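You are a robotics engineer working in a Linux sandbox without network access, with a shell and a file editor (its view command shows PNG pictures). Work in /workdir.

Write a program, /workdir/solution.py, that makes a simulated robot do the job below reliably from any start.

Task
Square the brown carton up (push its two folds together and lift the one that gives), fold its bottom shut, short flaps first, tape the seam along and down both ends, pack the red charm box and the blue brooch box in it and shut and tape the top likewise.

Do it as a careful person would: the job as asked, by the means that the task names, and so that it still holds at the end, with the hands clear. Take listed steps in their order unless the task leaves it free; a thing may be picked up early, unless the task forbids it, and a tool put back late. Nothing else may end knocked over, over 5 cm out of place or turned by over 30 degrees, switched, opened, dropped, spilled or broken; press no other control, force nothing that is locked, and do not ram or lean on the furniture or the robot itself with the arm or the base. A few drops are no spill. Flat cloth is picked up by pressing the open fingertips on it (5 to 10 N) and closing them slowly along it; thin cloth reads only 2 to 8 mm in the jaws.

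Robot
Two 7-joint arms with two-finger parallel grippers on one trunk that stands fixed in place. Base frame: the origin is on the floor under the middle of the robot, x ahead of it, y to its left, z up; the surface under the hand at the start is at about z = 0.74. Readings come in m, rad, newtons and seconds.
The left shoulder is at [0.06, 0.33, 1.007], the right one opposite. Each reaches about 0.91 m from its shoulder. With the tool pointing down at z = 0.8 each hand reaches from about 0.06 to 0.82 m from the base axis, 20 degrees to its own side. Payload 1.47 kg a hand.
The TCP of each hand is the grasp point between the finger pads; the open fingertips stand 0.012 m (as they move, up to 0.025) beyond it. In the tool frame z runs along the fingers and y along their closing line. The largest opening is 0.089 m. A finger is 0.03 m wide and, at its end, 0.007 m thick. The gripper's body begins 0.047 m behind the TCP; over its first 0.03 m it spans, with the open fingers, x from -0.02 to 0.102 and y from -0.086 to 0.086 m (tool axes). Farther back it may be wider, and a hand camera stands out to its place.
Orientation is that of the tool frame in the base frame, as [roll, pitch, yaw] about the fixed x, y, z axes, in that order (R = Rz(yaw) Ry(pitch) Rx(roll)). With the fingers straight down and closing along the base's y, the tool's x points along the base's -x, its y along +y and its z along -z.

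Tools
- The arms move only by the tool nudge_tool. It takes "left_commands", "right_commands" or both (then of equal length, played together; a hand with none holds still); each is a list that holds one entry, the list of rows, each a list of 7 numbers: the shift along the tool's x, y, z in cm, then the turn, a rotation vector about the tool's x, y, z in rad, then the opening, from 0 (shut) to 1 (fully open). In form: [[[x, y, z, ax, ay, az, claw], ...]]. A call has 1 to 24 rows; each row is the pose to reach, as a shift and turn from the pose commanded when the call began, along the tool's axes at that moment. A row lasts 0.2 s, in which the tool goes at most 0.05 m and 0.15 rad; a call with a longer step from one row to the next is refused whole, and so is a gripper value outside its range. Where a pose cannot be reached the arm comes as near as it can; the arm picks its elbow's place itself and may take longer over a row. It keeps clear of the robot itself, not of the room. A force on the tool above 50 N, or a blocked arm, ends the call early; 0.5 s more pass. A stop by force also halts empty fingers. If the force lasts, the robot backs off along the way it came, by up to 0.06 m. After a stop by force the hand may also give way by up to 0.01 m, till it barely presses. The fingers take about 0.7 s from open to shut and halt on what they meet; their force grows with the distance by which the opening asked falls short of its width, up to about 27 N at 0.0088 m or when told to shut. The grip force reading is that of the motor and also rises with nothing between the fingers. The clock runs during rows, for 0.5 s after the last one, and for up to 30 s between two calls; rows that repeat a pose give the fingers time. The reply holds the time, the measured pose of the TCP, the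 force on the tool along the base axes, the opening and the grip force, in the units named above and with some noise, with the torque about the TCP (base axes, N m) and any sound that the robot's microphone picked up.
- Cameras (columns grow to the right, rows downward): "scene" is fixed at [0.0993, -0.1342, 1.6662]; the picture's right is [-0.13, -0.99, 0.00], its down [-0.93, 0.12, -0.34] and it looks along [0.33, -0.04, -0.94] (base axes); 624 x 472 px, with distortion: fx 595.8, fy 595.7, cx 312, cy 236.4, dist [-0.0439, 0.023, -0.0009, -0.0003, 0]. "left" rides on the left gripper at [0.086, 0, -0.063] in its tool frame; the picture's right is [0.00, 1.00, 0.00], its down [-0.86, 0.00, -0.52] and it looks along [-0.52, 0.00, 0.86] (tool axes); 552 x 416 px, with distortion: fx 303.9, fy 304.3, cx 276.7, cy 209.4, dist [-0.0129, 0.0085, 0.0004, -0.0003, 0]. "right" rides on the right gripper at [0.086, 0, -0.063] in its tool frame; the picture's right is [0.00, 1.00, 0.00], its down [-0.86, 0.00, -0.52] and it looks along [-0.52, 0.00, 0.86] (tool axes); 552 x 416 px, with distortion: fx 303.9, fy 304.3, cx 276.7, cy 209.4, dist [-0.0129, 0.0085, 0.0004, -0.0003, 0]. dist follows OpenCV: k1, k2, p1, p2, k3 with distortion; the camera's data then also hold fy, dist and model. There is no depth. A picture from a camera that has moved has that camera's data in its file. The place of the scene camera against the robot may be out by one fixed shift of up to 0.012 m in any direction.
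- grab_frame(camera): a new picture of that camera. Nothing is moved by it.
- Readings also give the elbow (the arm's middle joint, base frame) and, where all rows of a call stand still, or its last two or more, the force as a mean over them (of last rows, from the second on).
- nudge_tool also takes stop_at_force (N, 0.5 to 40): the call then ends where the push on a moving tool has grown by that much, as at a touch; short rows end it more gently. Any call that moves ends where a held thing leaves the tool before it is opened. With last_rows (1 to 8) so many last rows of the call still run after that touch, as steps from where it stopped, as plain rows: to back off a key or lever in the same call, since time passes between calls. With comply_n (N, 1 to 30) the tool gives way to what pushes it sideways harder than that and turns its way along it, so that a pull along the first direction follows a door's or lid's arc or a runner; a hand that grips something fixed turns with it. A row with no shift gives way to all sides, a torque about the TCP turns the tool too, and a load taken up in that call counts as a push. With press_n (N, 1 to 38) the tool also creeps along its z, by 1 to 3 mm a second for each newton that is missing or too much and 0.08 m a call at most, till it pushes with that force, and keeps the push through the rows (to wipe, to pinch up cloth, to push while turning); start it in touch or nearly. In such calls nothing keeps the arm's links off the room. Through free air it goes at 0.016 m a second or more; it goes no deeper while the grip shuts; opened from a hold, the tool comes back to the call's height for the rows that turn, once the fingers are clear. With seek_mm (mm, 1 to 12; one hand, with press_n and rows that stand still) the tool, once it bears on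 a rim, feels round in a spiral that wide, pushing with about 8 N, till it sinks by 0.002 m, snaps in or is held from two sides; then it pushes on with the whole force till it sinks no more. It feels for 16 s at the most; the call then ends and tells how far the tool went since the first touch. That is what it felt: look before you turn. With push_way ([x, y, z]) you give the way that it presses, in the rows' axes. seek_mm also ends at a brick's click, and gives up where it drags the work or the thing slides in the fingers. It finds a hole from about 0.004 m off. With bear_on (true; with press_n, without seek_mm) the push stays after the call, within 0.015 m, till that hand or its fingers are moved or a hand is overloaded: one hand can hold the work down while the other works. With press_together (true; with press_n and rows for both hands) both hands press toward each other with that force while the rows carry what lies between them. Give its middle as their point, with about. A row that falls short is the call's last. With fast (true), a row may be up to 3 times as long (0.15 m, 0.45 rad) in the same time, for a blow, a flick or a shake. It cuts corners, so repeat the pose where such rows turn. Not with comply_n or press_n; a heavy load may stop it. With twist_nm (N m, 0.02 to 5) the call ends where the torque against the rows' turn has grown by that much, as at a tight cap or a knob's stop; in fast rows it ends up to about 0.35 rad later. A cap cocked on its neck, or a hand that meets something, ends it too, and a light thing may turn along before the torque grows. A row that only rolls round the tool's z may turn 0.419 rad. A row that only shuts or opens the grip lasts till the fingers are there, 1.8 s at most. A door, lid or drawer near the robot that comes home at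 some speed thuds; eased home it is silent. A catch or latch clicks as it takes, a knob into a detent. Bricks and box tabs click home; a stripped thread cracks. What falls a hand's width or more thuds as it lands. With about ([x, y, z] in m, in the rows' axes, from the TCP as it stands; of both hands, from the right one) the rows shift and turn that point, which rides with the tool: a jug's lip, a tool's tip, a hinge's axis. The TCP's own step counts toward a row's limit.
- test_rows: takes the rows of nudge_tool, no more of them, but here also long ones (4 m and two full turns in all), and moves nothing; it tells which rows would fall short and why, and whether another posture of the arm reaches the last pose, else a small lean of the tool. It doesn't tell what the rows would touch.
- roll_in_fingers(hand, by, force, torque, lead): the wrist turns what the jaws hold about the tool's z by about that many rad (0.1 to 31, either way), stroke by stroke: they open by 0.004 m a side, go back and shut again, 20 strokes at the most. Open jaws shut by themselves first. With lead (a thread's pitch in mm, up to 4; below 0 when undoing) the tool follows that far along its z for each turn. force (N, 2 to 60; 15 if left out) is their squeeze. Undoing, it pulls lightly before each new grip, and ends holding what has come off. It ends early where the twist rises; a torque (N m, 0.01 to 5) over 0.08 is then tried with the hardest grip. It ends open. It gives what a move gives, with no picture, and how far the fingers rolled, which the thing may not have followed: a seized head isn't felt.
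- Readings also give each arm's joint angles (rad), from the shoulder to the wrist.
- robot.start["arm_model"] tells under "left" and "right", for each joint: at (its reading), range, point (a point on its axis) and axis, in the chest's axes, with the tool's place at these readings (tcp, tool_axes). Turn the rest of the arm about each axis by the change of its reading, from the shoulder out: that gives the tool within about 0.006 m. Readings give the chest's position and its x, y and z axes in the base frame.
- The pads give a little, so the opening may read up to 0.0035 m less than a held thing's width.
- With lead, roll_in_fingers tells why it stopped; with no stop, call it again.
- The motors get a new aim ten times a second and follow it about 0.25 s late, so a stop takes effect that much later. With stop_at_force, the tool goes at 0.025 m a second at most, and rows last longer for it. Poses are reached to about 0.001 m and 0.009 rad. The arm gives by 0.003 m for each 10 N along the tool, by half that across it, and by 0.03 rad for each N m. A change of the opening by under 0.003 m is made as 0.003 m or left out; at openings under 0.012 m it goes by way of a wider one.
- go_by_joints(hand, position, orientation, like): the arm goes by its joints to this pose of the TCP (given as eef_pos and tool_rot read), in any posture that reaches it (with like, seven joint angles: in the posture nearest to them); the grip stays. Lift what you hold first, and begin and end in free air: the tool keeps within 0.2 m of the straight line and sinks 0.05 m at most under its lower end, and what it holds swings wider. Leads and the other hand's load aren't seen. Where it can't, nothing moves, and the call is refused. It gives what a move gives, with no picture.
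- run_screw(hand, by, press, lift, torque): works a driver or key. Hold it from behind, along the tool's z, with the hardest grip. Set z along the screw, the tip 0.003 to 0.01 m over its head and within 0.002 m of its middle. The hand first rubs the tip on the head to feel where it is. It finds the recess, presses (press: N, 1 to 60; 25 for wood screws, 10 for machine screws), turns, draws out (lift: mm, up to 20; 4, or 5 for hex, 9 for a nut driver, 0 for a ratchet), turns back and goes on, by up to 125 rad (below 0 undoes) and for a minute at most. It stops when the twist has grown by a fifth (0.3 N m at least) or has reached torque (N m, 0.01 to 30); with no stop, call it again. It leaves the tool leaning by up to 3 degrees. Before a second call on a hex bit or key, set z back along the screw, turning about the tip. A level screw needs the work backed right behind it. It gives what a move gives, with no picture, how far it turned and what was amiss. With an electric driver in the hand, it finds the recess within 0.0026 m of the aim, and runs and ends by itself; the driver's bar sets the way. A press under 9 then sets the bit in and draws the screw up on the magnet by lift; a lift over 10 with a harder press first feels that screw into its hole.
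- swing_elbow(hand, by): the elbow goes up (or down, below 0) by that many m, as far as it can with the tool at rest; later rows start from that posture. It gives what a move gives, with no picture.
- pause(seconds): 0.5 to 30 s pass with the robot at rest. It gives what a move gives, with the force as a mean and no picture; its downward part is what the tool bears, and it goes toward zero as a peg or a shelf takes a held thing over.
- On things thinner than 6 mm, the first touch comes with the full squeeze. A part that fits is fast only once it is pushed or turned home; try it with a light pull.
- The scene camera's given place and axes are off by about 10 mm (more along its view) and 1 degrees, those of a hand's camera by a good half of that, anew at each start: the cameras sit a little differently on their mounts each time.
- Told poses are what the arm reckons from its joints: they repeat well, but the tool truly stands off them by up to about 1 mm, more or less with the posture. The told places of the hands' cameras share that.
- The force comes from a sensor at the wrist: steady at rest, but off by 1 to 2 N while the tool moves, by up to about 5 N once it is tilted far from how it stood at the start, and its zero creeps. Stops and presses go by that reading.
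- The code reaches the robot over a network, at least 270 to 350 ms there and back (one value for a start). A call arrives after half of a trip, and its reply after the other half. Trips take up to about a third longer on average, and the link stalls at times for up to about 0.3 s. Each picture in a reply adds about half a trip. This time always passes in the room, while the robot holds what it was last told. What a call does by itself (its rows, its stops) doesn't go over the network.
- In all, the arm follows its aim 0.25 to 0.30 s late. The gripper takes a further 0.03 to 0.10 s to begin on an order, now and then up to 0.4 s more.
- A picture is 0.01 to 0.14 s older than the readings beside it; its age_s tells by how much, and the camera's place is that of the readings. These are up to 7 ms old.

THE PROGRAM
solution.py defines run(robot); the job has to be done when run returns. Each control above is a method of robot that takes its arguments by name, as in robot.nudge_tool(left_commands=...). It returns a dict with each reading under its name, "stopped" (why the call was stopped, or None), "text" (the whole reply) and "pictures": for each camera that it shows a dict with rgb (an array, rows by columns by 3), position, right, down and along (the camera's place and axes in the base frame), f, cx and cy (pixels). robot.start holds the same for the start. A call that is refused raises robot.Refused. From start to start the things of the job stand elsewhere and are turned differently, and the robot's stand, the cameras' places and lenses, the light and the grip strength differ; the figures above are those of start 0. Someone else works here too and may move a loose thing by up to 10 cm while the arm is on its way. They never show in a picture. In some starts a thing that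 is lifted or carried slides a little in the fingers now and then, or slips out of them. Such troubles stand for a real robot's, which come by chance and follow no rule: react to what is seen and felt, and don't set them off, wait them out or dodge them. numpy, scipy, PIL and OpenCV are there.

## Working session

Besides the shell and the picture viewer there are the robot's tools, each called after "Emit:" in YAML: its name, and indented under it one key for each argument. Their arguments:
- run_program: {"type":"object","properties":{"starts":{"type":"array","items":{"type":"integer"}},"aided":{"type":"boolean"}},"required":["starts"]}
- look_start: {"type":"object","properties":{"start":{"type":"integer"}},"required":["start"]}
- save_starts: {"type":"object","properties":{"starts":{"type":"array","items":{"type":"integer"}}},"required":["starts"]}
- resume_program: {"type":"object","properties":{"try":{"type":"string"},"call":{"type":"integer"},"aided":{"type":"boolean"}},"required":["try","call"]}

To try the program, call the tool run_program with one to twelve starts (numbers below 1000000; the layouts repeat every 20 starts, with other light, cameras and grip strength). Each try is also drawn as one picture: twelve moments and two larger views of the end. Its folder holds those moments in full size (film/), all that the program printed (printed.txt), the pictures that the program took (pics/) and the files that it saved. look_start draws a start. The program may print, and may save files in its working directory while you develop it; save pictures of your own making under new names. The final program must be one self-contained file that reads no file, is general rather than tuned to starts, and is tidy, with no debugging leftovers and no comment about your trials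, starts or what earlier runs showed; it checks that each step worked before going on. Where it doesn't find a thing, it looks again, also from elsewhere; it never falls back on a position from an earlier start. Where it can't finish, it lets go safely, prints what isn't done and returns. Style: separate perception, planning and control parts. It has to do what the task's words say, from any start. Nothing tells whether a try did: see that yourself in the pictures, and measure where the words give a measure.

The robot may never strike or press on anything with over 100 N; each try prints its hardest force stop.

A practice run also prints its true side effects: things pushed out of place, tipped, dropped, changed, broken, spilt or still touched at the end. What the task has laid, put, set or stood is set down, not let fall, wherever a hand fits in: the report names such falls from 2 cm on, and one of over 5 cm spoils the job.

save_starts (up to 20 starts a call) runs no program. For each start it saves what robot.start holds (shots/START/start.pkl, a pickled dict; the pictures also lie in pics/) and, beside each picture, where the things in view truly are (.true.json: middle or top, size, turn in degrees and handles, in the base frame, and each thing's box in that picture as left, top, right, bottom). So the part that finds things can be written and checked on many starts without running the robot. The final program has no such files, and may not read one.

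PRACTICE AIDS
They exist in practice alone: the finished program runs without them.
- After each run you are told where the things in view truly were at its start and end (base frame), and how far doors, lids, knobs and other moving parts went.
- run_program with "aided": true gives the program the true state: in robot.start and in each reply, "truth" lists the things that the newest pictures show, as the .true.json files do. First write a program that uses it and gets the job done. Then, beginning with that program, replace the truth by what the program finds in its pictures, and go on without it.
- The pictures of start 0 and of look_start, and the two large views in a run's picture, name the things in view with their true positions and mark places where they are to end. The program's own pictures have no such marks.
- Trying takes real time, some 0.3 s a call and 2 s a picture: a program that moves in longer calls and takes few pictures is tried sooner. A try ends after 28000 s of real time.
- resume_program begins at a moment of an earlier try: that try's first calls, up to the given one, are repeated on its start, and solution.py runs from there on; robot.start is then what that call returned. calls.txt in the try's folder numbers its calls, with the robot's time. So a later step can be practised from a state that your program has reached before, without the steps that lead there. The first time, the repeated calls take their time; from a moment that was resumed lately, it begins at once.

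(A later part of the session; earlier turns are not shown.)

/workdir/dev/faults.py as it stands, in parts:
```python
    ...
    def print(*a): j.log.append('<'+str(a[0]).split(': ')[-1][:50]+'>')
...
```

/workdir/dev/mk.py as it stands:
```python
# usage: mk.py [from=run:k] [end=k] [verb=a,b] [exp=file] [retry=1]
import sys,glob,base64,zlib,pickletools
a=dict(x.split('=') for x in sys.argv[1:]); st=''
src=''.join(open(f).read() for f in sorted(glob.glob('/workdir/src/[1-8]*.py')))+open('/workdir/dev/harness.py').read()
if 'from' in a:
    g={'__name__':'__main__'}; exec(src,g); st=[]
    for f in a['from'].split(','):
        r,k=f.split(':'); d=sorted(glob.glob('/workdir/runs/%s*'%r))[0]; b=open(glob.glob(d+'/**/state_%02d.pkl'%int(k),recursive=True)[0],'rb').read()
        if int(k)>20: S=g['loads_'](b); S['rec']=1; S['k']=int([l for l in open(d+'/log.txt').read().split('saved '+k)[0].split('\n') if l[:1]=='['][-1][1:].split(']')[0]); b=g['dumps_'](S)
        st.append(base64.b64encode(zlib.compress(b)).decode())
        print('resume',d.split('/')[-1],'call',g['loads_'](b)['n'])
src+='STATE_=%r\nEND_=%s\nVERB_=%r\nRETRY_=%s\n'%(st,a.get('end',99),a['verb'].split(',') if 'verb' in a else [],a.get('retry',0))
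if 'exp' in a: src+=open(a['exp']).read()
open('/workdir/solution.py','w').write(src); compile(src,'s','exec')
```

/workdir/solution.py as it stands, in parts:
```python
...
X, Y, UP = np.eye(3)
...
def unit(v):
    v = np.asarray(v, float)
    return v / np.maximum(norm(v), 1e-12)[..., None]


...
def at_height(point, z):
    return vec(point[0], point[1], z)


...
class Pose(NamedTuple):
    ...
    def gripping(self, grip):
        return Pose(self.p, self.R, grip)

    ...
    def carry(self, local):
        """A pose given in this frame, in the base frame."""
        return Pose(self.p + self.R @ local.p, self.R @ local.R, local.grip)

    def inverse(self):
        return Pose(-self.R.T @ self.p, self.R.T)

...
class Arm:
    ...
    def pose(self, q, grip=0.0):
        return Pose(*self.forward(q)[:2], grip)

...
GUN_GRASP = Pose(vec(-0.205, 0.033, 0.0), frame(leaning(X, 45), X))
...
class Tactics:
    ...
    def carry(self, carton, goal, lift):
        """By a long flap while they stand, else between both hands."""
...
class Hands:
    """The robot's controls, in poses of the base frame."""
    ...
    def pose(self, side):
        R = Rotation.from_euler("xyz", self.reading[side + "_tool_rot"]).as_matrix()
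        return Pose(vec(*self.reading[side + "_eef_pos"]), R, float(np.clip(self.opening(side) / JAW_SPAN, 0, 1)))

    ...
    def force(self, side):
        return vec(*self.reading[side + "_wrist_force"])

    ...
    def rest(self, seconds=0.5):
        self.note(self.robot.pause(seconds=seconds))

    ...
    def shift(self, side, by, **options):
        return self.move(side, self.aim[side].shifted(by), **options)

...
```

View /workdir/view/proof117.png

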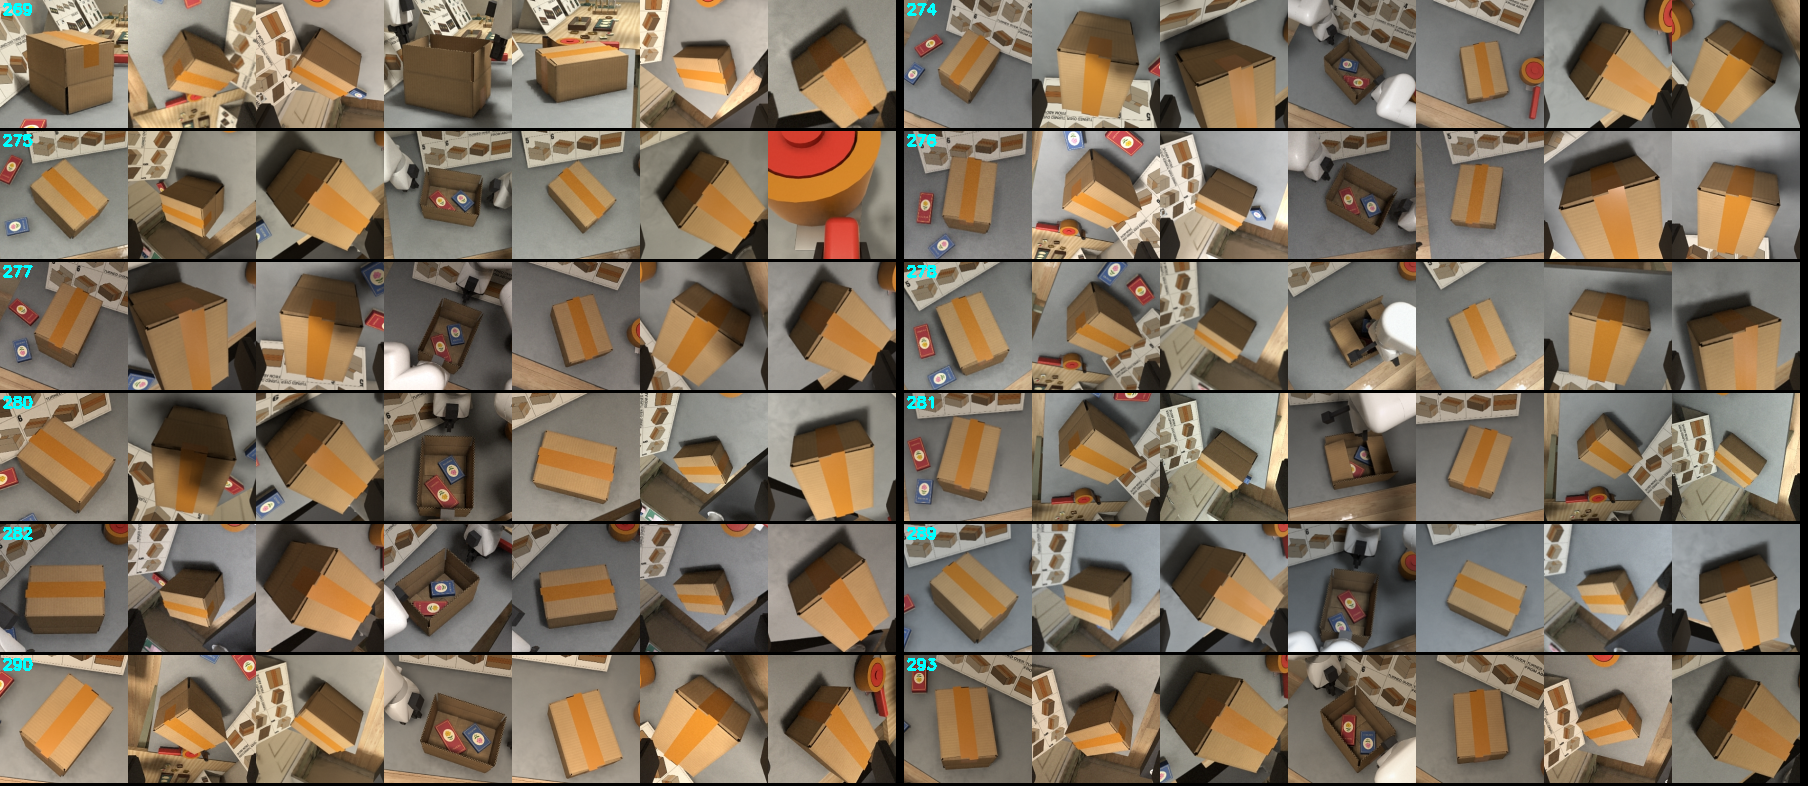

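```bash
cd /workdir && tail -90 runs/117_start275/calls.txt | awk '{printf "%s %s %s | ", $1,$2,substr($4,1,5)}'; echo; ls runs/117_start275/pics/*.png | tail -22 | xargs -n1 basename | tr '\n' ' '; echo; ls runs/117_start275/film; echo; sed -n 190,420p runs/117_start280/calls.txt | awk '{printf "%s %s %s | ", $1,$2,substr($4,1,2)}'; echo; ls runs/117_start280/pics/*.png | xargs -n1 basename | tr '\n' ' '; cat dev/mkends.py
```

```text
569 1038.1 nudge | 570 1039.8 nudge | 571 1040.9 nudge | 572 1042.4 nudge | 573 1044.5 nudge | 574 1045.8 nudge | 575 1046.9 nudge | 576 1049.4 nudge | 577 1051.7 nudge | 578 1053.5 go_by | 579 1055.7 go_by | 580 1057.8 go_by | 581 1059.8 go_by | 582 1061.8 go_by | 583 1065.7 nudge | 584 1070.2 nudge | 585 1074.7 nudge | 586 1076.4 nudge | 587 1078.2 go_by | 588 1080.1 go_by | 589 1081.9 go_by | 590 1083.7 go_by | 591 1084.8 nudge | 592 1086.1 pause | 593 1089.0 nudge | 594 1090.0 nudge | 595 1091.1 nudge | 596 1092.2 nudge | 597 1095.3 nudge | 598 1096.7 pause | 599 1098.1 nudge | 600 1099.2 nudge | 601 1100.3 nudge | 602 1101.4 nudge | 603 1102.5 nudge | 604 1103.6 nudge | 605 1104.7 nudge | 606 1105.7 nudge | 607 1106.8 nudge | 608 1108.3 nudge | 609 1109.4 nudge | 610 1110.5 nudge | 611 1111.5 nudge | 612 1112.6 nudge | 613 1114.3 nudge | 614 1115.4 nudge | 615 1116.5 nudge | 616 1117.6 nudge | 617 1118.7 nudge | 618 1120.4 nudge | 619 1121.5 nudge | 620 1125.0 nudge | 621 1130.1 nudge | 622 1131.9 go_by | 623 1133.8 go_by | 624 1135.6 go_by | 625 1137.5 go_by | 626 1139.2 nudge | 627 1140.7 go_by | 628 1142.4 go_by | 629 1143.9 go_by | 630 1145.6 go_by | 631 1147.1 go_by | 632 1147.5 grab_ | 633 1147.9 grab_ | 634 1148.5 grab_ | 635 1150.7 go_by | 636 1152.7 go_by | 637 1154.7 go_by | 638 1156.5 go_by | 639 1156.9 grab_ | 640 1159.0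 go_by | 641 1159.3 grab_ | 642 1161.4 go_by | 643 1163.2 go_by | 644 1165.2 go_by | 645 1166.4 go_by | 646 1166.8 grab_ | 647 1168.1 nudge | 648 1171.9 nudge | 649 1175.2 nudge | 650 1176.7 nudge | 651 1178.8 nudge | 652 1180.7 go_by | 653 1182.7 go_by | 654 1184.7 go_by | 655 1186.2 nudge | 656 1186.5 grab_ | 657 1187.0 grab_ | 658 1187.4 grab_ | 
548_scene.png 549_left.png 550_right.png 561_scene.png 562_left.png 563_right.png 569_scene.png 570_right.png 573_scene.png 574_right.png 591_scene.png 592_left.png 593_right.png 670_scene.png 671_left.png 672_right.png 677_left.png 679_left.png 684_right.png 694_scene.png 695_left.png 696_right.png 
00_0s.png
01_108s.png
02_219s.png
03_386s.png
04_538s.png
05_659s.png
06_782s.png
07_837s.png
08_906s.png
09_969s.png
10_1075s.png
11_1188s.png

190 346.9 go | 191 348.5 go | 192 348.9 gr | 193 349.4 gr | 194 349.9 gr | 195 351.4 nu | 196 355.0 nu | 197 355.4 gr | 198 355.8 gr | 199 356.3 gr | 200 360.2 nu | 201 365.7 nu | 202 369.4 nu | 203 374.9 nu | 204 378.1 nu | 205 379.8 go | 206 381.5 nu | 207 383.1 go | 208 385.1 nu | 209 385.4 gr | 210 385.9 gr | 211 386.4 gr | 212 388.7 nu | 213 390.6 go | 214 392.5 go | 215 394.5 go | 216 396.5 go | 217 396.8 gr | 218 397.4 gr | 219 398.7 nu | 220 403.0 nu | 221 403.3 gr | 222 403.9 gr | 223 405.7 nu | 224 408.5 nu | 225 410.3 go | 226 412.6 go | 227 414.2 go | 228 415.6 go | 229 417.1 go | 230 418.7 go | 231 420.1 go | 232 421.6 go | 233 423.2 go | 234 424.6 go | 235 426.5 go | 236 428.5 go | 237 430.4 go | 238 432.2 go | 239 434.1 go | 240 434.4 gr | 241 434.9 gr | 242 435.5 gr | 243 436.8 nu | 244 438.1 pa | 245 442.2 nu | 246 443.2 nu | 247 444.2 nu | 248 445.4 nu | 249 446.4 nu | 250 450.1 nu | 251 451.5 pa | 252 453.4 nu | 253 455.1 nu | 254 456.1 nu | 255 458.0 nu | 256 459.1 nu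 | 257 461.1 nu | 258 462.4 nu | 259 463.4 nu | 260 464.5 nu | 261 467.0 nu | 262 468.0 nu | 263 470.3 nu | 264 472.0 go | 265 473.7 go | 266 475.4 go | 267 479.2 nu | 268 480.4 nu | 269 484.8 nu | 270 489.2 nu | 271 490.9 nu | 272 492.9 go | 273 494.9 go | 274 495.9 nu | 275 497.4 pa | 276 500.2 nu | 277 501.3 nu | 278 502.3 nu | 279 503.3 nu | 280 504.4 nu | 281 507.5 nu | 282 508.9 pa | 283 510.5 nu | 284 511.5 nu | 285 512.6 nu | 286 513.6 nu | 287 514.7 nu | 288 516.2 nu | 289 517.2 nu | 290 518.2 nu | 291 519.3 nu | 292 520.4 nu | 293 522.0 nu | 294 523.1 nu | 295 526.5 nu | 296 530.5 nu | 297 532.3 go | 298 534.1 go | 299 536.0 go | 300 537.7 go | 301 539.4 nu | 302 541.7 go | 303 543.3 go | 304 544.8 go | 305 546.4 go | 306 547.9 go | 307 549.4 go | 308 549.8 gr | 309 550.2 gr | 310 550.8 gr | 311 553.1 go | 312 555.0 go | 313 556.9 go | 314 558.8 go | 315 559.1 gr | 316 561.1 go | 317 562.9 go | 318 563.2 gr | 319 565.1 go | 320 567.0 go | 321 568.8 go | 322 570.8 go | 323 572.4 go | 324 574.7 go | 325 576.3 go | 326 578.6 go | 327 580.2 go | 328 581.7 go | 329 583.2 go | 330 585.2 go | 331 586.6 go | 332 588.6 go | 333 590.6 go | 334 592.7 go | 335 594.8 go | 336 596.7 go | 337 597.0 gr | 338 597.5 gr | 339 598.2 gr | 340 599.5 nu | 341 600.9 pa | 342 605.0 nu | 343 606.6 nu | 344 607.8 nu | 345 609.6 nu | 346 612.6 nu | 347 613.9 pa | 348 615.7 nu | 349 616.8 nu | 350 617.9 nu | 351 619.6 nu | 352 621.1 nu | 353 622.1 nu | 354 624.2 nu | 355 625.5 nu | 356 626.5 nu | 357 629.0 nu | 358 630.0 nu | 359 632.1 nu | 360 633.9 go | 361 635.4 go | 362 637.0 go | 363 640.8 nu | 364 645.2 nu | 365 649.8 nu | 366 650.8 nu | 367 652.4 nu | 368 654.1 go | 369 655.8 go | 370 657.6 go | 371 658.8 nu | 372 660.1 pa | 373 662.9 nu | 374 664.0 nu | 375 665.1 nu | 376 666.1 nu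 | 377 669.2 nu | 378 670.5 pa | 379 672.1 nu | 380 673.1 nu | 381 674.2 nu | 382 675.6 nu | 383 676.7 nu | 384 677.7 nu | 385 679.3 nu | 386 680.4 nu | 387 683.2 nu | 388 686.9 nu | 389 688.8 nu | 390 690.8 go | 391 692.8 go | 392 694.9 go | 393 696.5 nu | 394 698.2 go | 395 699.7 go | 396 702.1 go | 397 703.5 go | 398 705.0 go | 399 707.3 go | 400 709.5 go | 401 710.9 go | 402 711.3 gr | 403 713.4 nu | 404 717.1 nu | 405 720.4 nu | 406 722.5 nu | 407 724.5 nu | 408 726.5 go | 409 728.5 go | 410 730.6 go | 411 732.0 nu | 412 732.3 gr | 413 732.8 gr | 414 733.3 gr | 415 735.4 go | 416 737.2 go | 417 739.0 go | 418 739.4 gr | 419 741.4 go | 420 743.2 go | 
000_left.png 000_right.png 000_scene.png 023_left.png 028_left.png 035_left.png 040_left.png 046_right.png 054_right.png 059_right.png 064_right.png 067_scene.png 068_left.png 069_right.png 076_scene.png 077_left.png 078_right.png 082_scene.png 083_left.png 084_right.png 101_scene.png 102_left.png 103_right.png 111_scene.png 112_left.png 113_right.png 116_scene.png 117_left.png 118_right.png 137_scene.png 138_left.png 139_right.png 148_scene.png 149_left.png 150_right.png 153_scene.png 154_left.png 155_right.png 169_scene.png 170_left.png 171_right.png 176_scene.png 177_left.png 178_right.png 181_scene.png 182_left.png 183_right.png 192_scene.png 193_left.png 194_right.png 200_scene.png 201_right.png 204_scene.png 205_right.png 213_scene.png 214_left.png 215_right.png 221_scene.png 222_left.png 223_right.png 226_scene.png 227_left.png 228_right.png 239_scene.png 240_left.png 241_right.png 247_scene.png 248_right.png 251_scene.png 252_right.png 271_scene.png 272_left.png 273_right.png 343_scene.png 344_left.png 345_right.png 350_left.png 353_left.png 373_scene.png 374_left.png 375_right.png 441_right.png 451_scene.png 452_left.png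 453_right.png 457_left.png 466_scene.png 467_left.png 468_right.png 471_scene.png 472_left.png 473_right.png 485_scene.png 486_left.png 487_right.png 494_scene.png 495_left.png 496_right.png 499_scene.png 500_left.png 501_right.png 512_scene.png 513_left.png 514_right.png 518_scene.png 519_right.png 522_scene.png 523_right.png 531_scene.png 532_left.png 533_right.png 538_scene.png 539_left.png 542_scene.png 543_left.png 550_scene.png 551_left.png 553_left.png 562_scene.png 563_left.png 564_right.png 567_scene.png 568_right.png 571_scene.png 572_right.png 580_scene.png 581_right.png 583_right.png 594_scene.png 595_left.png 596_right.png 602_scene.png 603_left.png 604_right.png 607_scene.png 608_left.png 609_right.png 618_scene.png 619_left.png 620_right.png 623_scene.png 624_right.png 627_scene.png 628_right.png 636_scene.png 637_left.png 638_right.png 645_scene.png 646_left.png 647_right.png 650_scene.png 651_left.png 652_right.png 663_scene.png 664_left.png 665_right.png 671_scene.png 672_right.png 675_scene.png 676_right.png 689_scene.png 690_left.png 691_right.png 754_right.png 765_scene.png 766_left.png 767_right.png 769_left.png # mkends.py start x y yaw : harness that, resumed on a taped carton, turns it and photographs both ends
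exec(open('/workdir/dev/wl.py').read())
import base64,subprocess
k=int(sys.argv[1]); x,y,yaw=map(float,sys.argv[2:5]); st=start(k%20)
(tp,_,w),lf,th=WS[k%20]
def plain(o):
    if isinstance(o,dict): return {a:plain(b) for a,b in o.items()}
    if isinstance(o,(list,tuple)): return [plain(a) for a in o]
    return o.tolist() if hasattr(o,'tolist') else o
D=plain(dict(tp=tp,w=w,lf=lf,gun=th['tape gun'],extra={a:st[a] for a in('arm_model','chest position','chest axes')},c=(x,y,yaw)))
open('/workdir/exp/ends.py','w').write('D_=%r\n'%D+'''
def run(robot):
    R=Proxy_(robot,0,D_['extra']); job=Job(R); A=lambda b:[np.array(a) if isinstance(a,list) else a for a in b]
    W=World(Table(Pose(*A(D_['tp'])),D_['w']),[Block(*A(b)) for b in D_['lf']]); W.things['tape gun']=Gun.lying().placed(*A(D_['gun']))
    x,y,yaw=D_['c']; c=Carton(Pose(vec(x,y,0)+heading(yaw+90)*0.0768,turn(UP,yaw)),flaps={BOTTOM:np.full(4,90.),TOP:np.full(4,90.)},taped=(BOTTOM,TOP)).settled()
    W.things['carton']=c; job.adopt(W)
    job.views=[job.hands.picture(camera) for camera in job.tour()]; job.eyes.calibrate(job.views); print(job.update(),desc_(job.carton))
    T=job.tactics; c=job.carton
    sts=sorted(T.stations(c,c.yaw+np.arange(-100,101,10)),key=lambda s:abs(wrap(s.yaw-90,180))/100+norm(s.pose.p[:2]-W.middle[:2])*2)
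    there=next(s for s in sts if worst([T.carry(c,s,0.005)])<3)
    job.carry_carton(lambda carton,lift:job.tactics.carry(carton,there,lift)); c=job.carton
    for end in BOTH_WAYS:
        wall=level_frame(c,c.lid_height-0.04,end).carry(Pose(X*HALF_LENGTH,np.eye(3)))
        for side,eye in [(s,wall.points(vec(a,b,z))) for a,z in((0.18,0.16),(0.17,0.22),(0.11,0.2)) for b in(0,0.08,-0.08) for s in SIDES]:
            if job.mover.point_camera(side,eye,wall.p):
                v=job.look(side); print('end',end,side,'at',wall.p,tape_shown(v,c,end)); im=np.asarray(R.last['pictures'][side]['rgb'],np.uint8)[...,::-1].copy()
                cv2.imwrite('end%d.png'%end,im)
                g=level_frame(c,c.lid_height,end).points(np.stack(np.broadcast_arrays(HALF_LENGTH+BOARD,np.arange(-0.09,0.09,0.0005),np.arange(0.01,-0.12,-0.0005)[:,None]),-1))
                px=v[0].project(g).astype(np.float32); cv2.imwrite('flat%d.png'%end,cv2.remap(im,px[...,0],px[...,1],cv2.INTER_LINEAR))
                job.mover.stand_by(); break
''')
subprocess.run('python3 /workdir/dev/mk.py exp=/workdir/exp/ends.py',shell=True)
```

View /workdir/runs/117_start275/film.png

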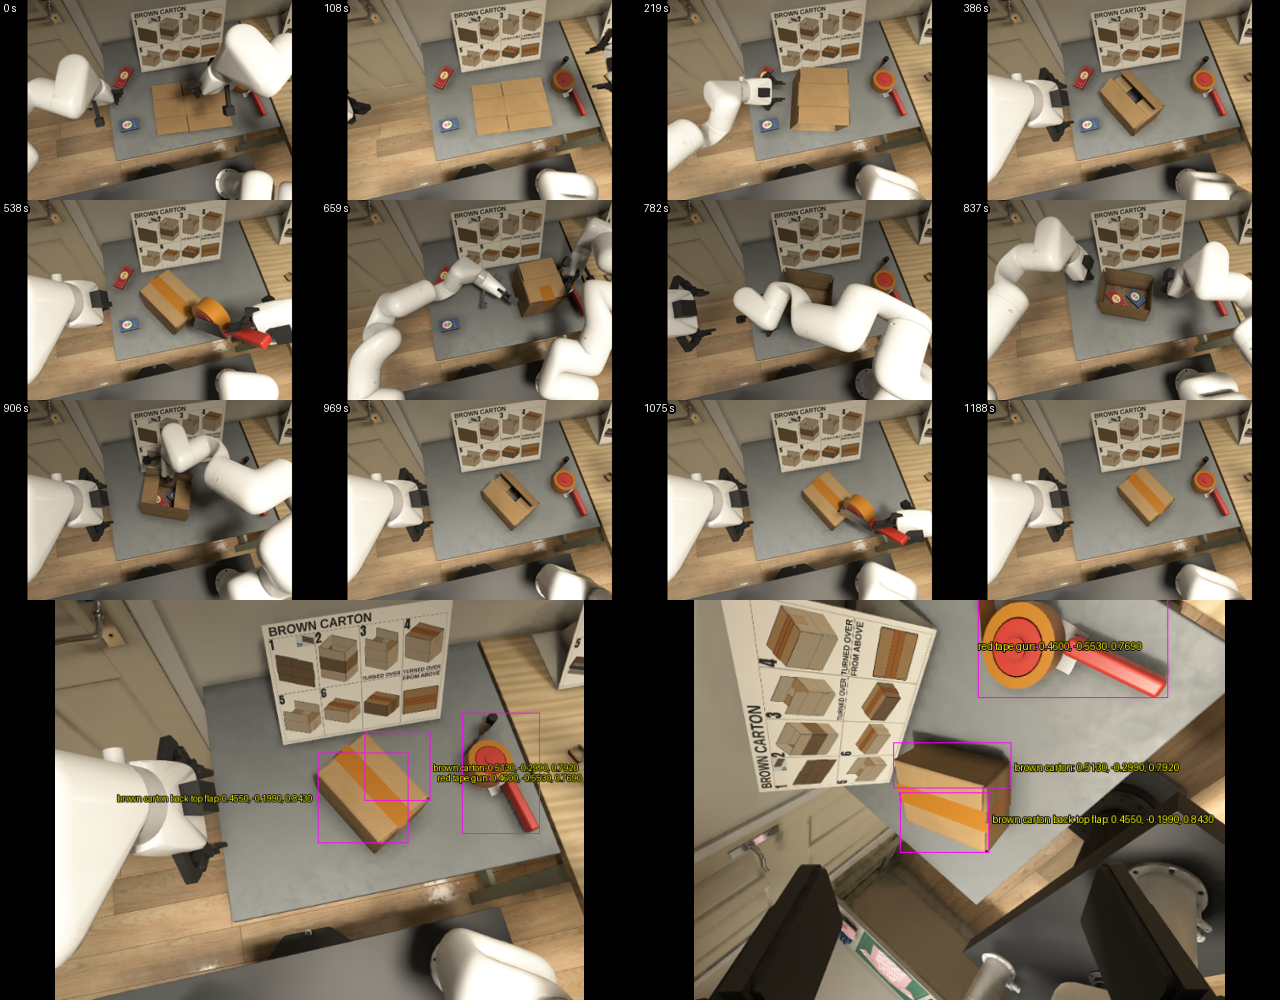

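```bash
cd /workdir && python3 - <<'EOF'
import cv2,numpy as np
def L(d,f):
    im=cv2.imread(f'runs/117_start{d}/pics/{f}.png'); im=cv2.resize(im,(552,416)); im=(255*(im/255.)**0.65).astype(np.uint8); cv2.putText(im,f'{d} {f}',(4,16),0,.55,(255,255,0),2); return im
rows=[[L(275,f) for f in('677_left','679_left','696_right')],[L(280,f) for f in('343_scene','350_left','353_left')],[L(280,f) for f in('451_scene','457_left','453_right')]]
cv2.imwrite('view/ends117.png',np.vstack([np.hstack(r) for r in rows]))
EOF
```

```text
(no output)
```

View /workdir/view/ends117.png

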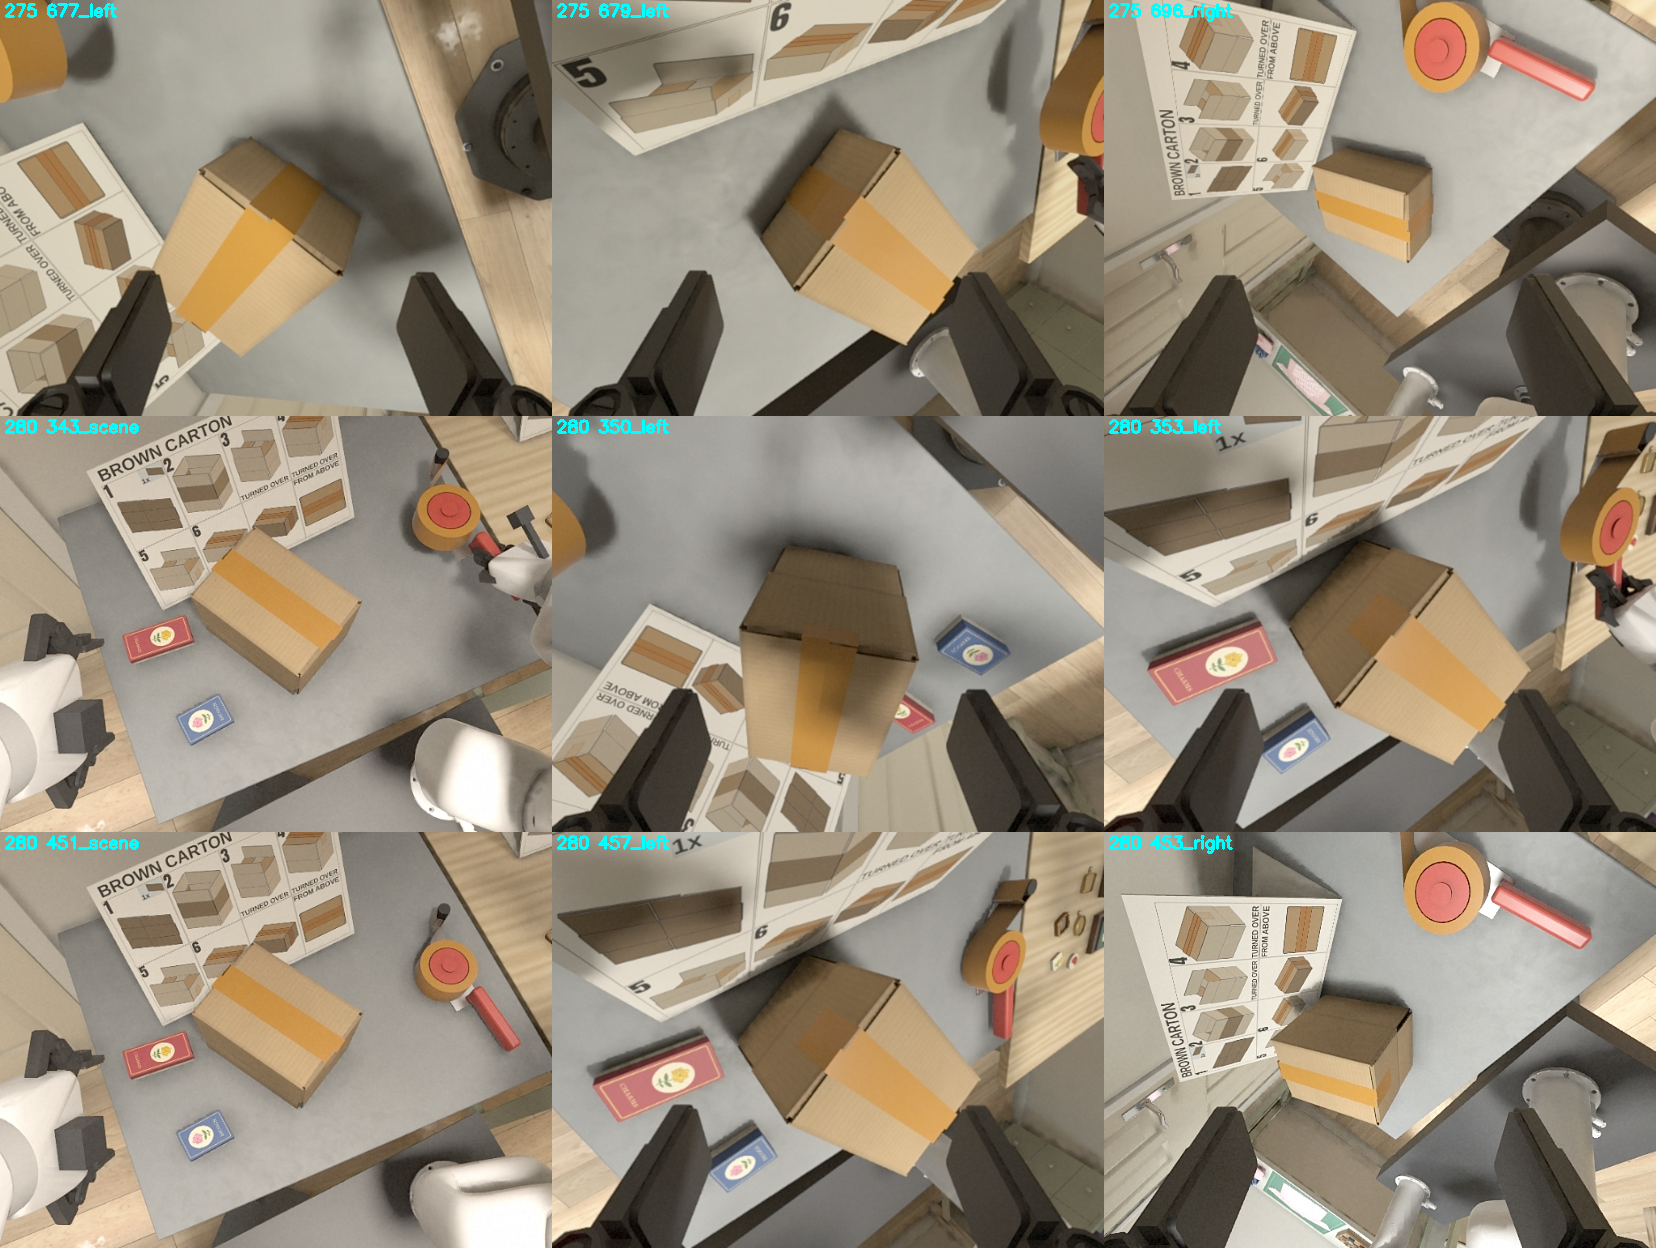

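```bash
cd /workdir && python3 - <<'EOF'
import cv2,numpy as np
def L(d,f):
    im=cv2.imread(f'runs/117_start{d}/pics/{f}.png'); return cv2.resize(im,(552,416))
def M(d,a,b):
    A,B=[cv2.cvtColor(L(d,f),cv2.COLOR_BGR2GRAY) for f in(a,b)]; im=np.dstack([B,B,A]); cv2.putText(im,f'{d} {a}(red) {b}(cyan)',(4,16),0,.55,(0,255,255),2); return im
rows=[[M(275,'591_scene','670_scene'),M(275,'593_right','672_right'),L(275,'672_right')],[M(280,'271_scene','343_scene'),M(280,'273_right','345_right'),M(280,'343_scene','451_scene')]]
cv2.imwrite('view/moved117.png',np.vstack([np.hstack(r) for r in rows]))
EOF
grep -n "def taping" -A48 src/55_skills.py; grep -n "def tape" -A32 src/60_tactics.py
```

```text
183:def taping(carton, grasp, direction):
184-    """Roll the gun up one end, along the seam and down the other end, and tilt its blade through the tape."""
185-    def gun(along, height, tilt):
186-        nose = leaning(-X, tilt)
187-        return Pose(vec(along, 0, height), np.column_stack([nose, np.cross(Y, nose), Y])).carry(grasp)
188-
189-    wall, lid, tails = HALF_LENGTH + BOARD + ROLLER, ROLLER - 0.005, (-0.014, -0.031, -0.05)
190-    return located(
191-        level_frame(carton, carton.lid_height, direction),
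192-        hover=[gun(-wall - 0.03, 0.0, 5)],
193-        near=[gun(-wall - 0.012, tails[-1], 5)],
194-        climb=[gun(0.012 - wall, height, 5) for height in reversed(tails)],
195-        onto=[gun(0.007 - wall, 0.004, 5), gun(-0.104, lid + 0.003, 5)],
196-        start=[gun(-0.095, lid, 5), gun(-0.05, lid, 5)],
197-        along=[gun(0.0, lid, 15), gun(0.045, lid - 0.001, 32), gun(0.088, lid - 0.003, 50)],
198-        corner=[gun(wall - 0.008, lid + 0.001, 50), gun(wall + 0.001, 0.002, 50), gun(wall + 0.005, -0.006, 50),
199-                gun(wall + 0.005, tails[0], 50)],
200-        down=[gun(wall - 0.008, height, 50) for height in tails],
201-        cut=[gun(wall - 0.007, tails[-1], 41), gun(wall - 0.004, tails[-1], 35)],
202-        leave=[gun(wall + 0.025, tails[-1] + 0.005, 35), gun(wall + 0.03, 0.06, 35)])
203-
204-
205-def gun_taking(gun):
206-    """Take the gun by its handle. Its nose would droop, but the tilted hand's palm props its tail."""
207-    around = GUN_GRASP.gripping(0.55)
208-    return located(gun.pose, hover=[around.shifted(vec(0.01, 0, 0.085))], near=[around],
209-                   lift=[GUN_GRASP.shifted(UP * 0.03), GUN_GRASP.shifted(vec(0.04, 0, 0.09))])
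210-
211-
212-def righting_course(gun, goal, tilts):
213-    """A fallen gun on its way to a goal, where it may then be tilted onto its roll."""
214-    lift = UP * 0.02 * (gun.propped or not gun.upper_side)
215-    across = [Gun(gun.pose.toward(goal.pose, t).shifted(lift)) for t in np.linspace(0, 1, 7)]
216-    return [gun, *across, *map(goal.rolled, tilts)]
217-
218-
219-def gun_reaching(gun, camera, lean, tailward, cant):
220-    """Bring the jaws round a fallen gun's handle, tailward of the usual grasp, or if that is 0 round its roll."""
221-    up = gun.settled().pose.R[2]
222-    spot, grip = (GUN_GRASP.p - X * tailward, 0.6) if tailward else (ROLL_CENTRE + up * 0.03, 1.0)
223-    around = Pose(spot, turn(X, cant) @ frame(X * sin(lean) - up * cos(lean), X * camera), grip)
224-    return located(gun.pose, hover=[around.shifted(up * 0.085)], near=[around])
225-
226-
227-def righting(course, camera, lean, tailward, cant):
228-    """Lead a gun by its handle, with its head on the table; or carry it by its roll, and nudge it over."""
229-    gun = course[0]
230-    reach = gun_reaching(gun, camera, lean, tailward, cant)
231-    grasp = gun.pose.inverse().carry(*reach["near"])
127:    def tape(self, carton, grasp=GUN_GRASP):
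128-        """The gun's plan, and those of the hand that holds the carton ahead of the gun and behind it."""
129-        blocks, work = self.world.blocks("carton", Gun.name), carton.blocks()
130-        helps = ((shutting, ("hover", "near", "climb", "onto", "start"), SHUT_HOLDS),
131-                 (steadying, ("corner", "down", "cut", "leave"), STEADY_HOLDS))
132-
133-        @cache
134-        def holds(skill, variants, direction):
135-            choices = [(direction, *variant) for variant in variants]
136-            return self.planner.tracks("left", partial(skill, carton), choices, blocks, work)[:40]
137-
138-        best = None
139-        for gun in self.planner.tracks("right", partial(taping, carton, grasp), EITHER, blocks, work,
140-                                       gun_load(grasp), seeds=24)[:14]:
141-            if best and gun.cost > worst(best) - 0.15:
142-                break
143-            plans = [Plan(lambda seen: partial(taping, seen, grasp), {"right": gun})]
144-            for skill, stages, variants in helps:
145-                hold = next((t for t in holds(skill, variants, *gun.choice) if gun.gap_during(stages, t) > 0.006), None)
146-                if hold is None:
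147-                    break
148-                plans.append(Plan(partial(partial, skill), {"left": hold}))
149-            if len(plans) == 3 and worst(plans) < worst(best):
150-                best = plans
151-        return best
152-
153-    def take_gun(self, gun, side="right"):
154-        if gun.upper_side < 1:
155-            return None
156-        return self.one_handed(gun, lambda seen: partial(gun_taking, seen), [()], sides=[side], seeds=60)
157-
158-    def passing_place(self, home):
159-        """The gun at a free place near its own, where the left hand can put it and the right hand take it."""
```

View /workdir/view/moved117.png

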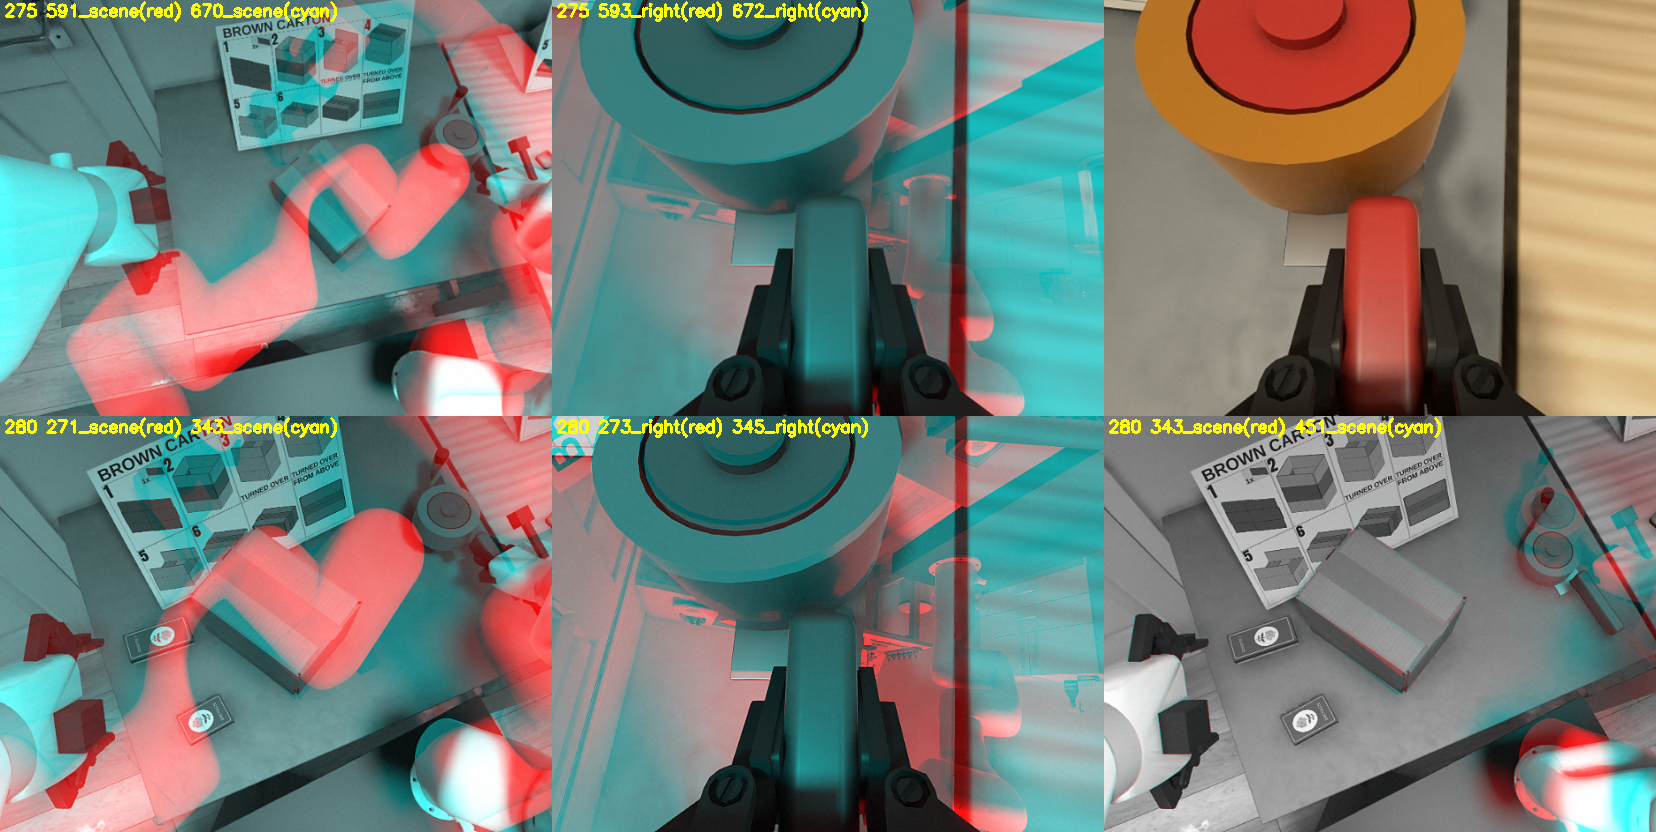

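```bash
cd /workdir && python3 - <<'EOF'
import cv2,numpy as np
def L(d,f):
    im=cv2.imread(f'runs/117_start{d}/pics/{f}.png'); return cv2.resize(im,(552,416))
def M(d,a,b,box):
    A,B=[cv2.cvtColor(L(d,f),cv2.COLOR_BGR2GRAY) for f in(a,b)]; im=np.dstack([B,B,A]); x,y,r=box; im=cv2.resize(im[y-r:y+r,x-r:x+r],(440,440)); cv2.putText(im,f'{d} {a}(red) {b}(cyan)',(4,16),0,.55,(0,255,255),2); return im
import glob
f=sorted(glob.glob('runs/117_start280/film/*.png')); print(f)
cv2.imwrite('view/moved117b.png',np.hstack([M(275,'561_scene','670_scene',(330,200,110)),M(280,'239_scene','343_scene',(280,200,110))]))
EOF
grep -n "def steadying" -B22 -A10 src/55_skills.py; grep -n "STEADY_HOLDS\|SHUT_HOLDS" src/*.py | head -4
```

```text
['runs/117_start280/film/00_0s.png', 'runs/117_start280/film/01_101s.png', 'runs/117_start280/film/02_272s.png', 'runs/117_start280/film/03_425s.png', 'runs/117_start280/film/04_597s.png', 'runs/117_start280/film/05_808s.png', 'runs/117_start280/film/06_903s.png', 'runs/117_start280/film/07_954s.png', 'runs/117_start280/film/08_1023s.png', 'runs/117_start280/film/09_1091s.png', 'runs/117_start280/film/10_1233s.png', 'runs/117_start280/film/11_1309s.png']
154-    ready, fold = push(0).shifted(-R[:, 2] * 0.015), [push(a) for a in np.linspace(0, 100, 9)]
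155-    if role == first:
156-        stages = dict(hover=[ready.shifted(UP * 0.04)], near=[ready], hold=[ready], first=fold,
157-                      cross=fold[-1:] * 3, second=fold[-1:] * 9)
158-    else:
159-        hold = tip_at(vec(0, 0.031, SHORT_HINGE + BOARD - 0.018), frame(-UP, Y), 1.0)
160-        stages = dict(hover=[hold.shifted(UP * 0.13)], near=[hold.shifted(UP * 0.06)], hold=[hold], first=[hold] * 9,
161-                      cross=[hold.shifted(UP * 0.13), ready.shifted(UP * 0.03), ready], second=fold)
162-    return located(level_frame(carton, carton.pose.p[2], role), **stages,
163-                   back=[flap_push(hinge, a, 0.056, lean) for a in np.linspace(83, 15, 5)],
164-                   leave=[flap_push(hinge, 15, 0.056, lean).shifted(vec(0, 0.04, 0.07))])
165-
166-
167-def shutting(carton, direction, camera, lean, twist):
168-    """Press both long flaps shut ahead of the tape gun, a finger on each."""
169-    R = frame(leaning(heading(twist), lean), heading(twist) * camera)
170-    spot = X * 0.065 + heading(twist) * FINGER_HALF_WIDTH * np.sign(lean)
171-    steps = ((0.055, 1.0), (0.04, 0.85), (0.03, 0.75), (0.02, 0.62), (0.01, 0.55), (0.003, 0.52), (-0.006, 0.52))
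172-    press = [touching(spot + UP * z, UP, R, min(1.0, grip / cos(twist) + abs(twist) / 250)) for z, grip in steps]
173-    return located(level_frame(carton, carton.lid_height, direction), hover=[press[0].shifted(UP * 0.05)], press=press)
174-
175-
176:def steadying(carton, direction, camera, lean, toward):
177-    """Press on the taped part of the lid, behind the tape gun, so that the carton does not slide."""
178-    touch = touching(X * -0.06, UP, frame(leaning(heading(toward), lean), heading(toward) * camera))
179-    return located(level_frame(carton, carton.lid_height, direction),
180-                   hover=[touch.shifted(UP * 0.07)], press=[touch.shifted(-UP * 0.003)])
181-
182-
183-def taping(carton, grasp, direction):
184-    """Roll the gun up one end, along the seam and down the other end, and tilt its blade through the tape."""
185-    def gun(along, height, tilt):
186-        nose = leaning(-X, tilt)
src/60_tactics.py:13:SHUT_HOLDS = tuple((camera, *way) for camera in BOTH_WAYS for way in ((0, 0), (-15, 0), (15, 25), (-15, -25)))
src/60_tactics.py:14:STEADY_HOLDS = tuple(itertools.product(BOTH_WAYS, (20, 45), (0, 70, 135)))
src/60_tactics.py:130:        helps = ((shutting, ("hover", "near", "climb", "onto", "start"), SHUT_HOLDS),
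src/60_tactics.py:131:                 (steadying, ("corner", "down", "cut", "leave"), STEADY_HOLDS))
```

View /workdir/view/moved117b.png

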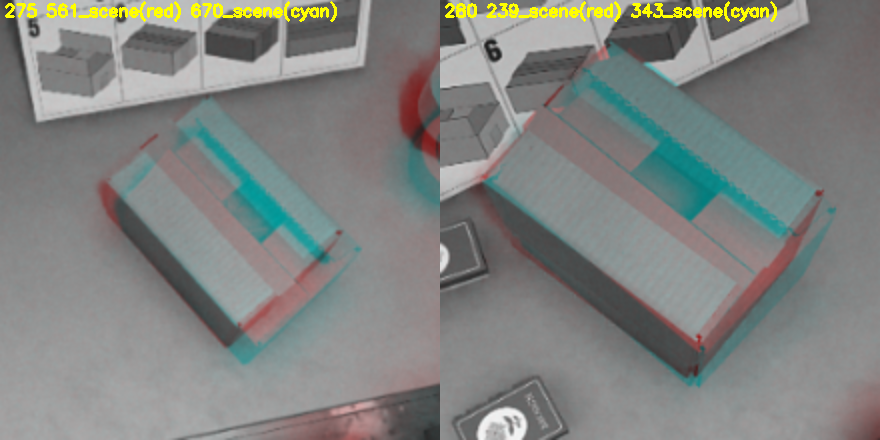

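```bash
cd /workdir && cat $(ls src/*.py | grep -v 90_run) > solution.py && cat >> solution.py <<'EOF'
def run(robot):
    np.set_printoptions(precision=4, suppress=True)
    h = Hands(robot)
    h.aim["right"] = h.aim["right"].gripping(0.0)
    def show(tag):
        h.rest()
        print(tag, "R", h.pose("right").p, h.force("right"), "L", h.pose("left").p, h.force("left"), h.heard); h.heard = ""
    def truth():
        r = robot.grab_frame(camera="scene")
        T = r.get("truth")
        T = T if isinstance(T, list) else sum((v if isinstance(v, list) else [v] for v in T.values()), [])
        for t in T:
            if t.get("name") in ("brown carton", "red tape gun"):
                print("  ", {k: v for k, v in t.items() if k not in ("box", "size")})
    show("start"); truth()
    gun = h.pose("right").carry(GUN_GRASP.inverse())
    onward = unit(at_height(-gun.R[:, 0], 0)); print("roller", gun.p, "onward", onward)
    for k in range(6):
        h.shift("right", onward * 0.004); show("off %d" % (4 * k + 4))
    truth()
    h.shift("left", UP * 0.03); show("left up"); truth()
EOF
```

```text
(no output)
```

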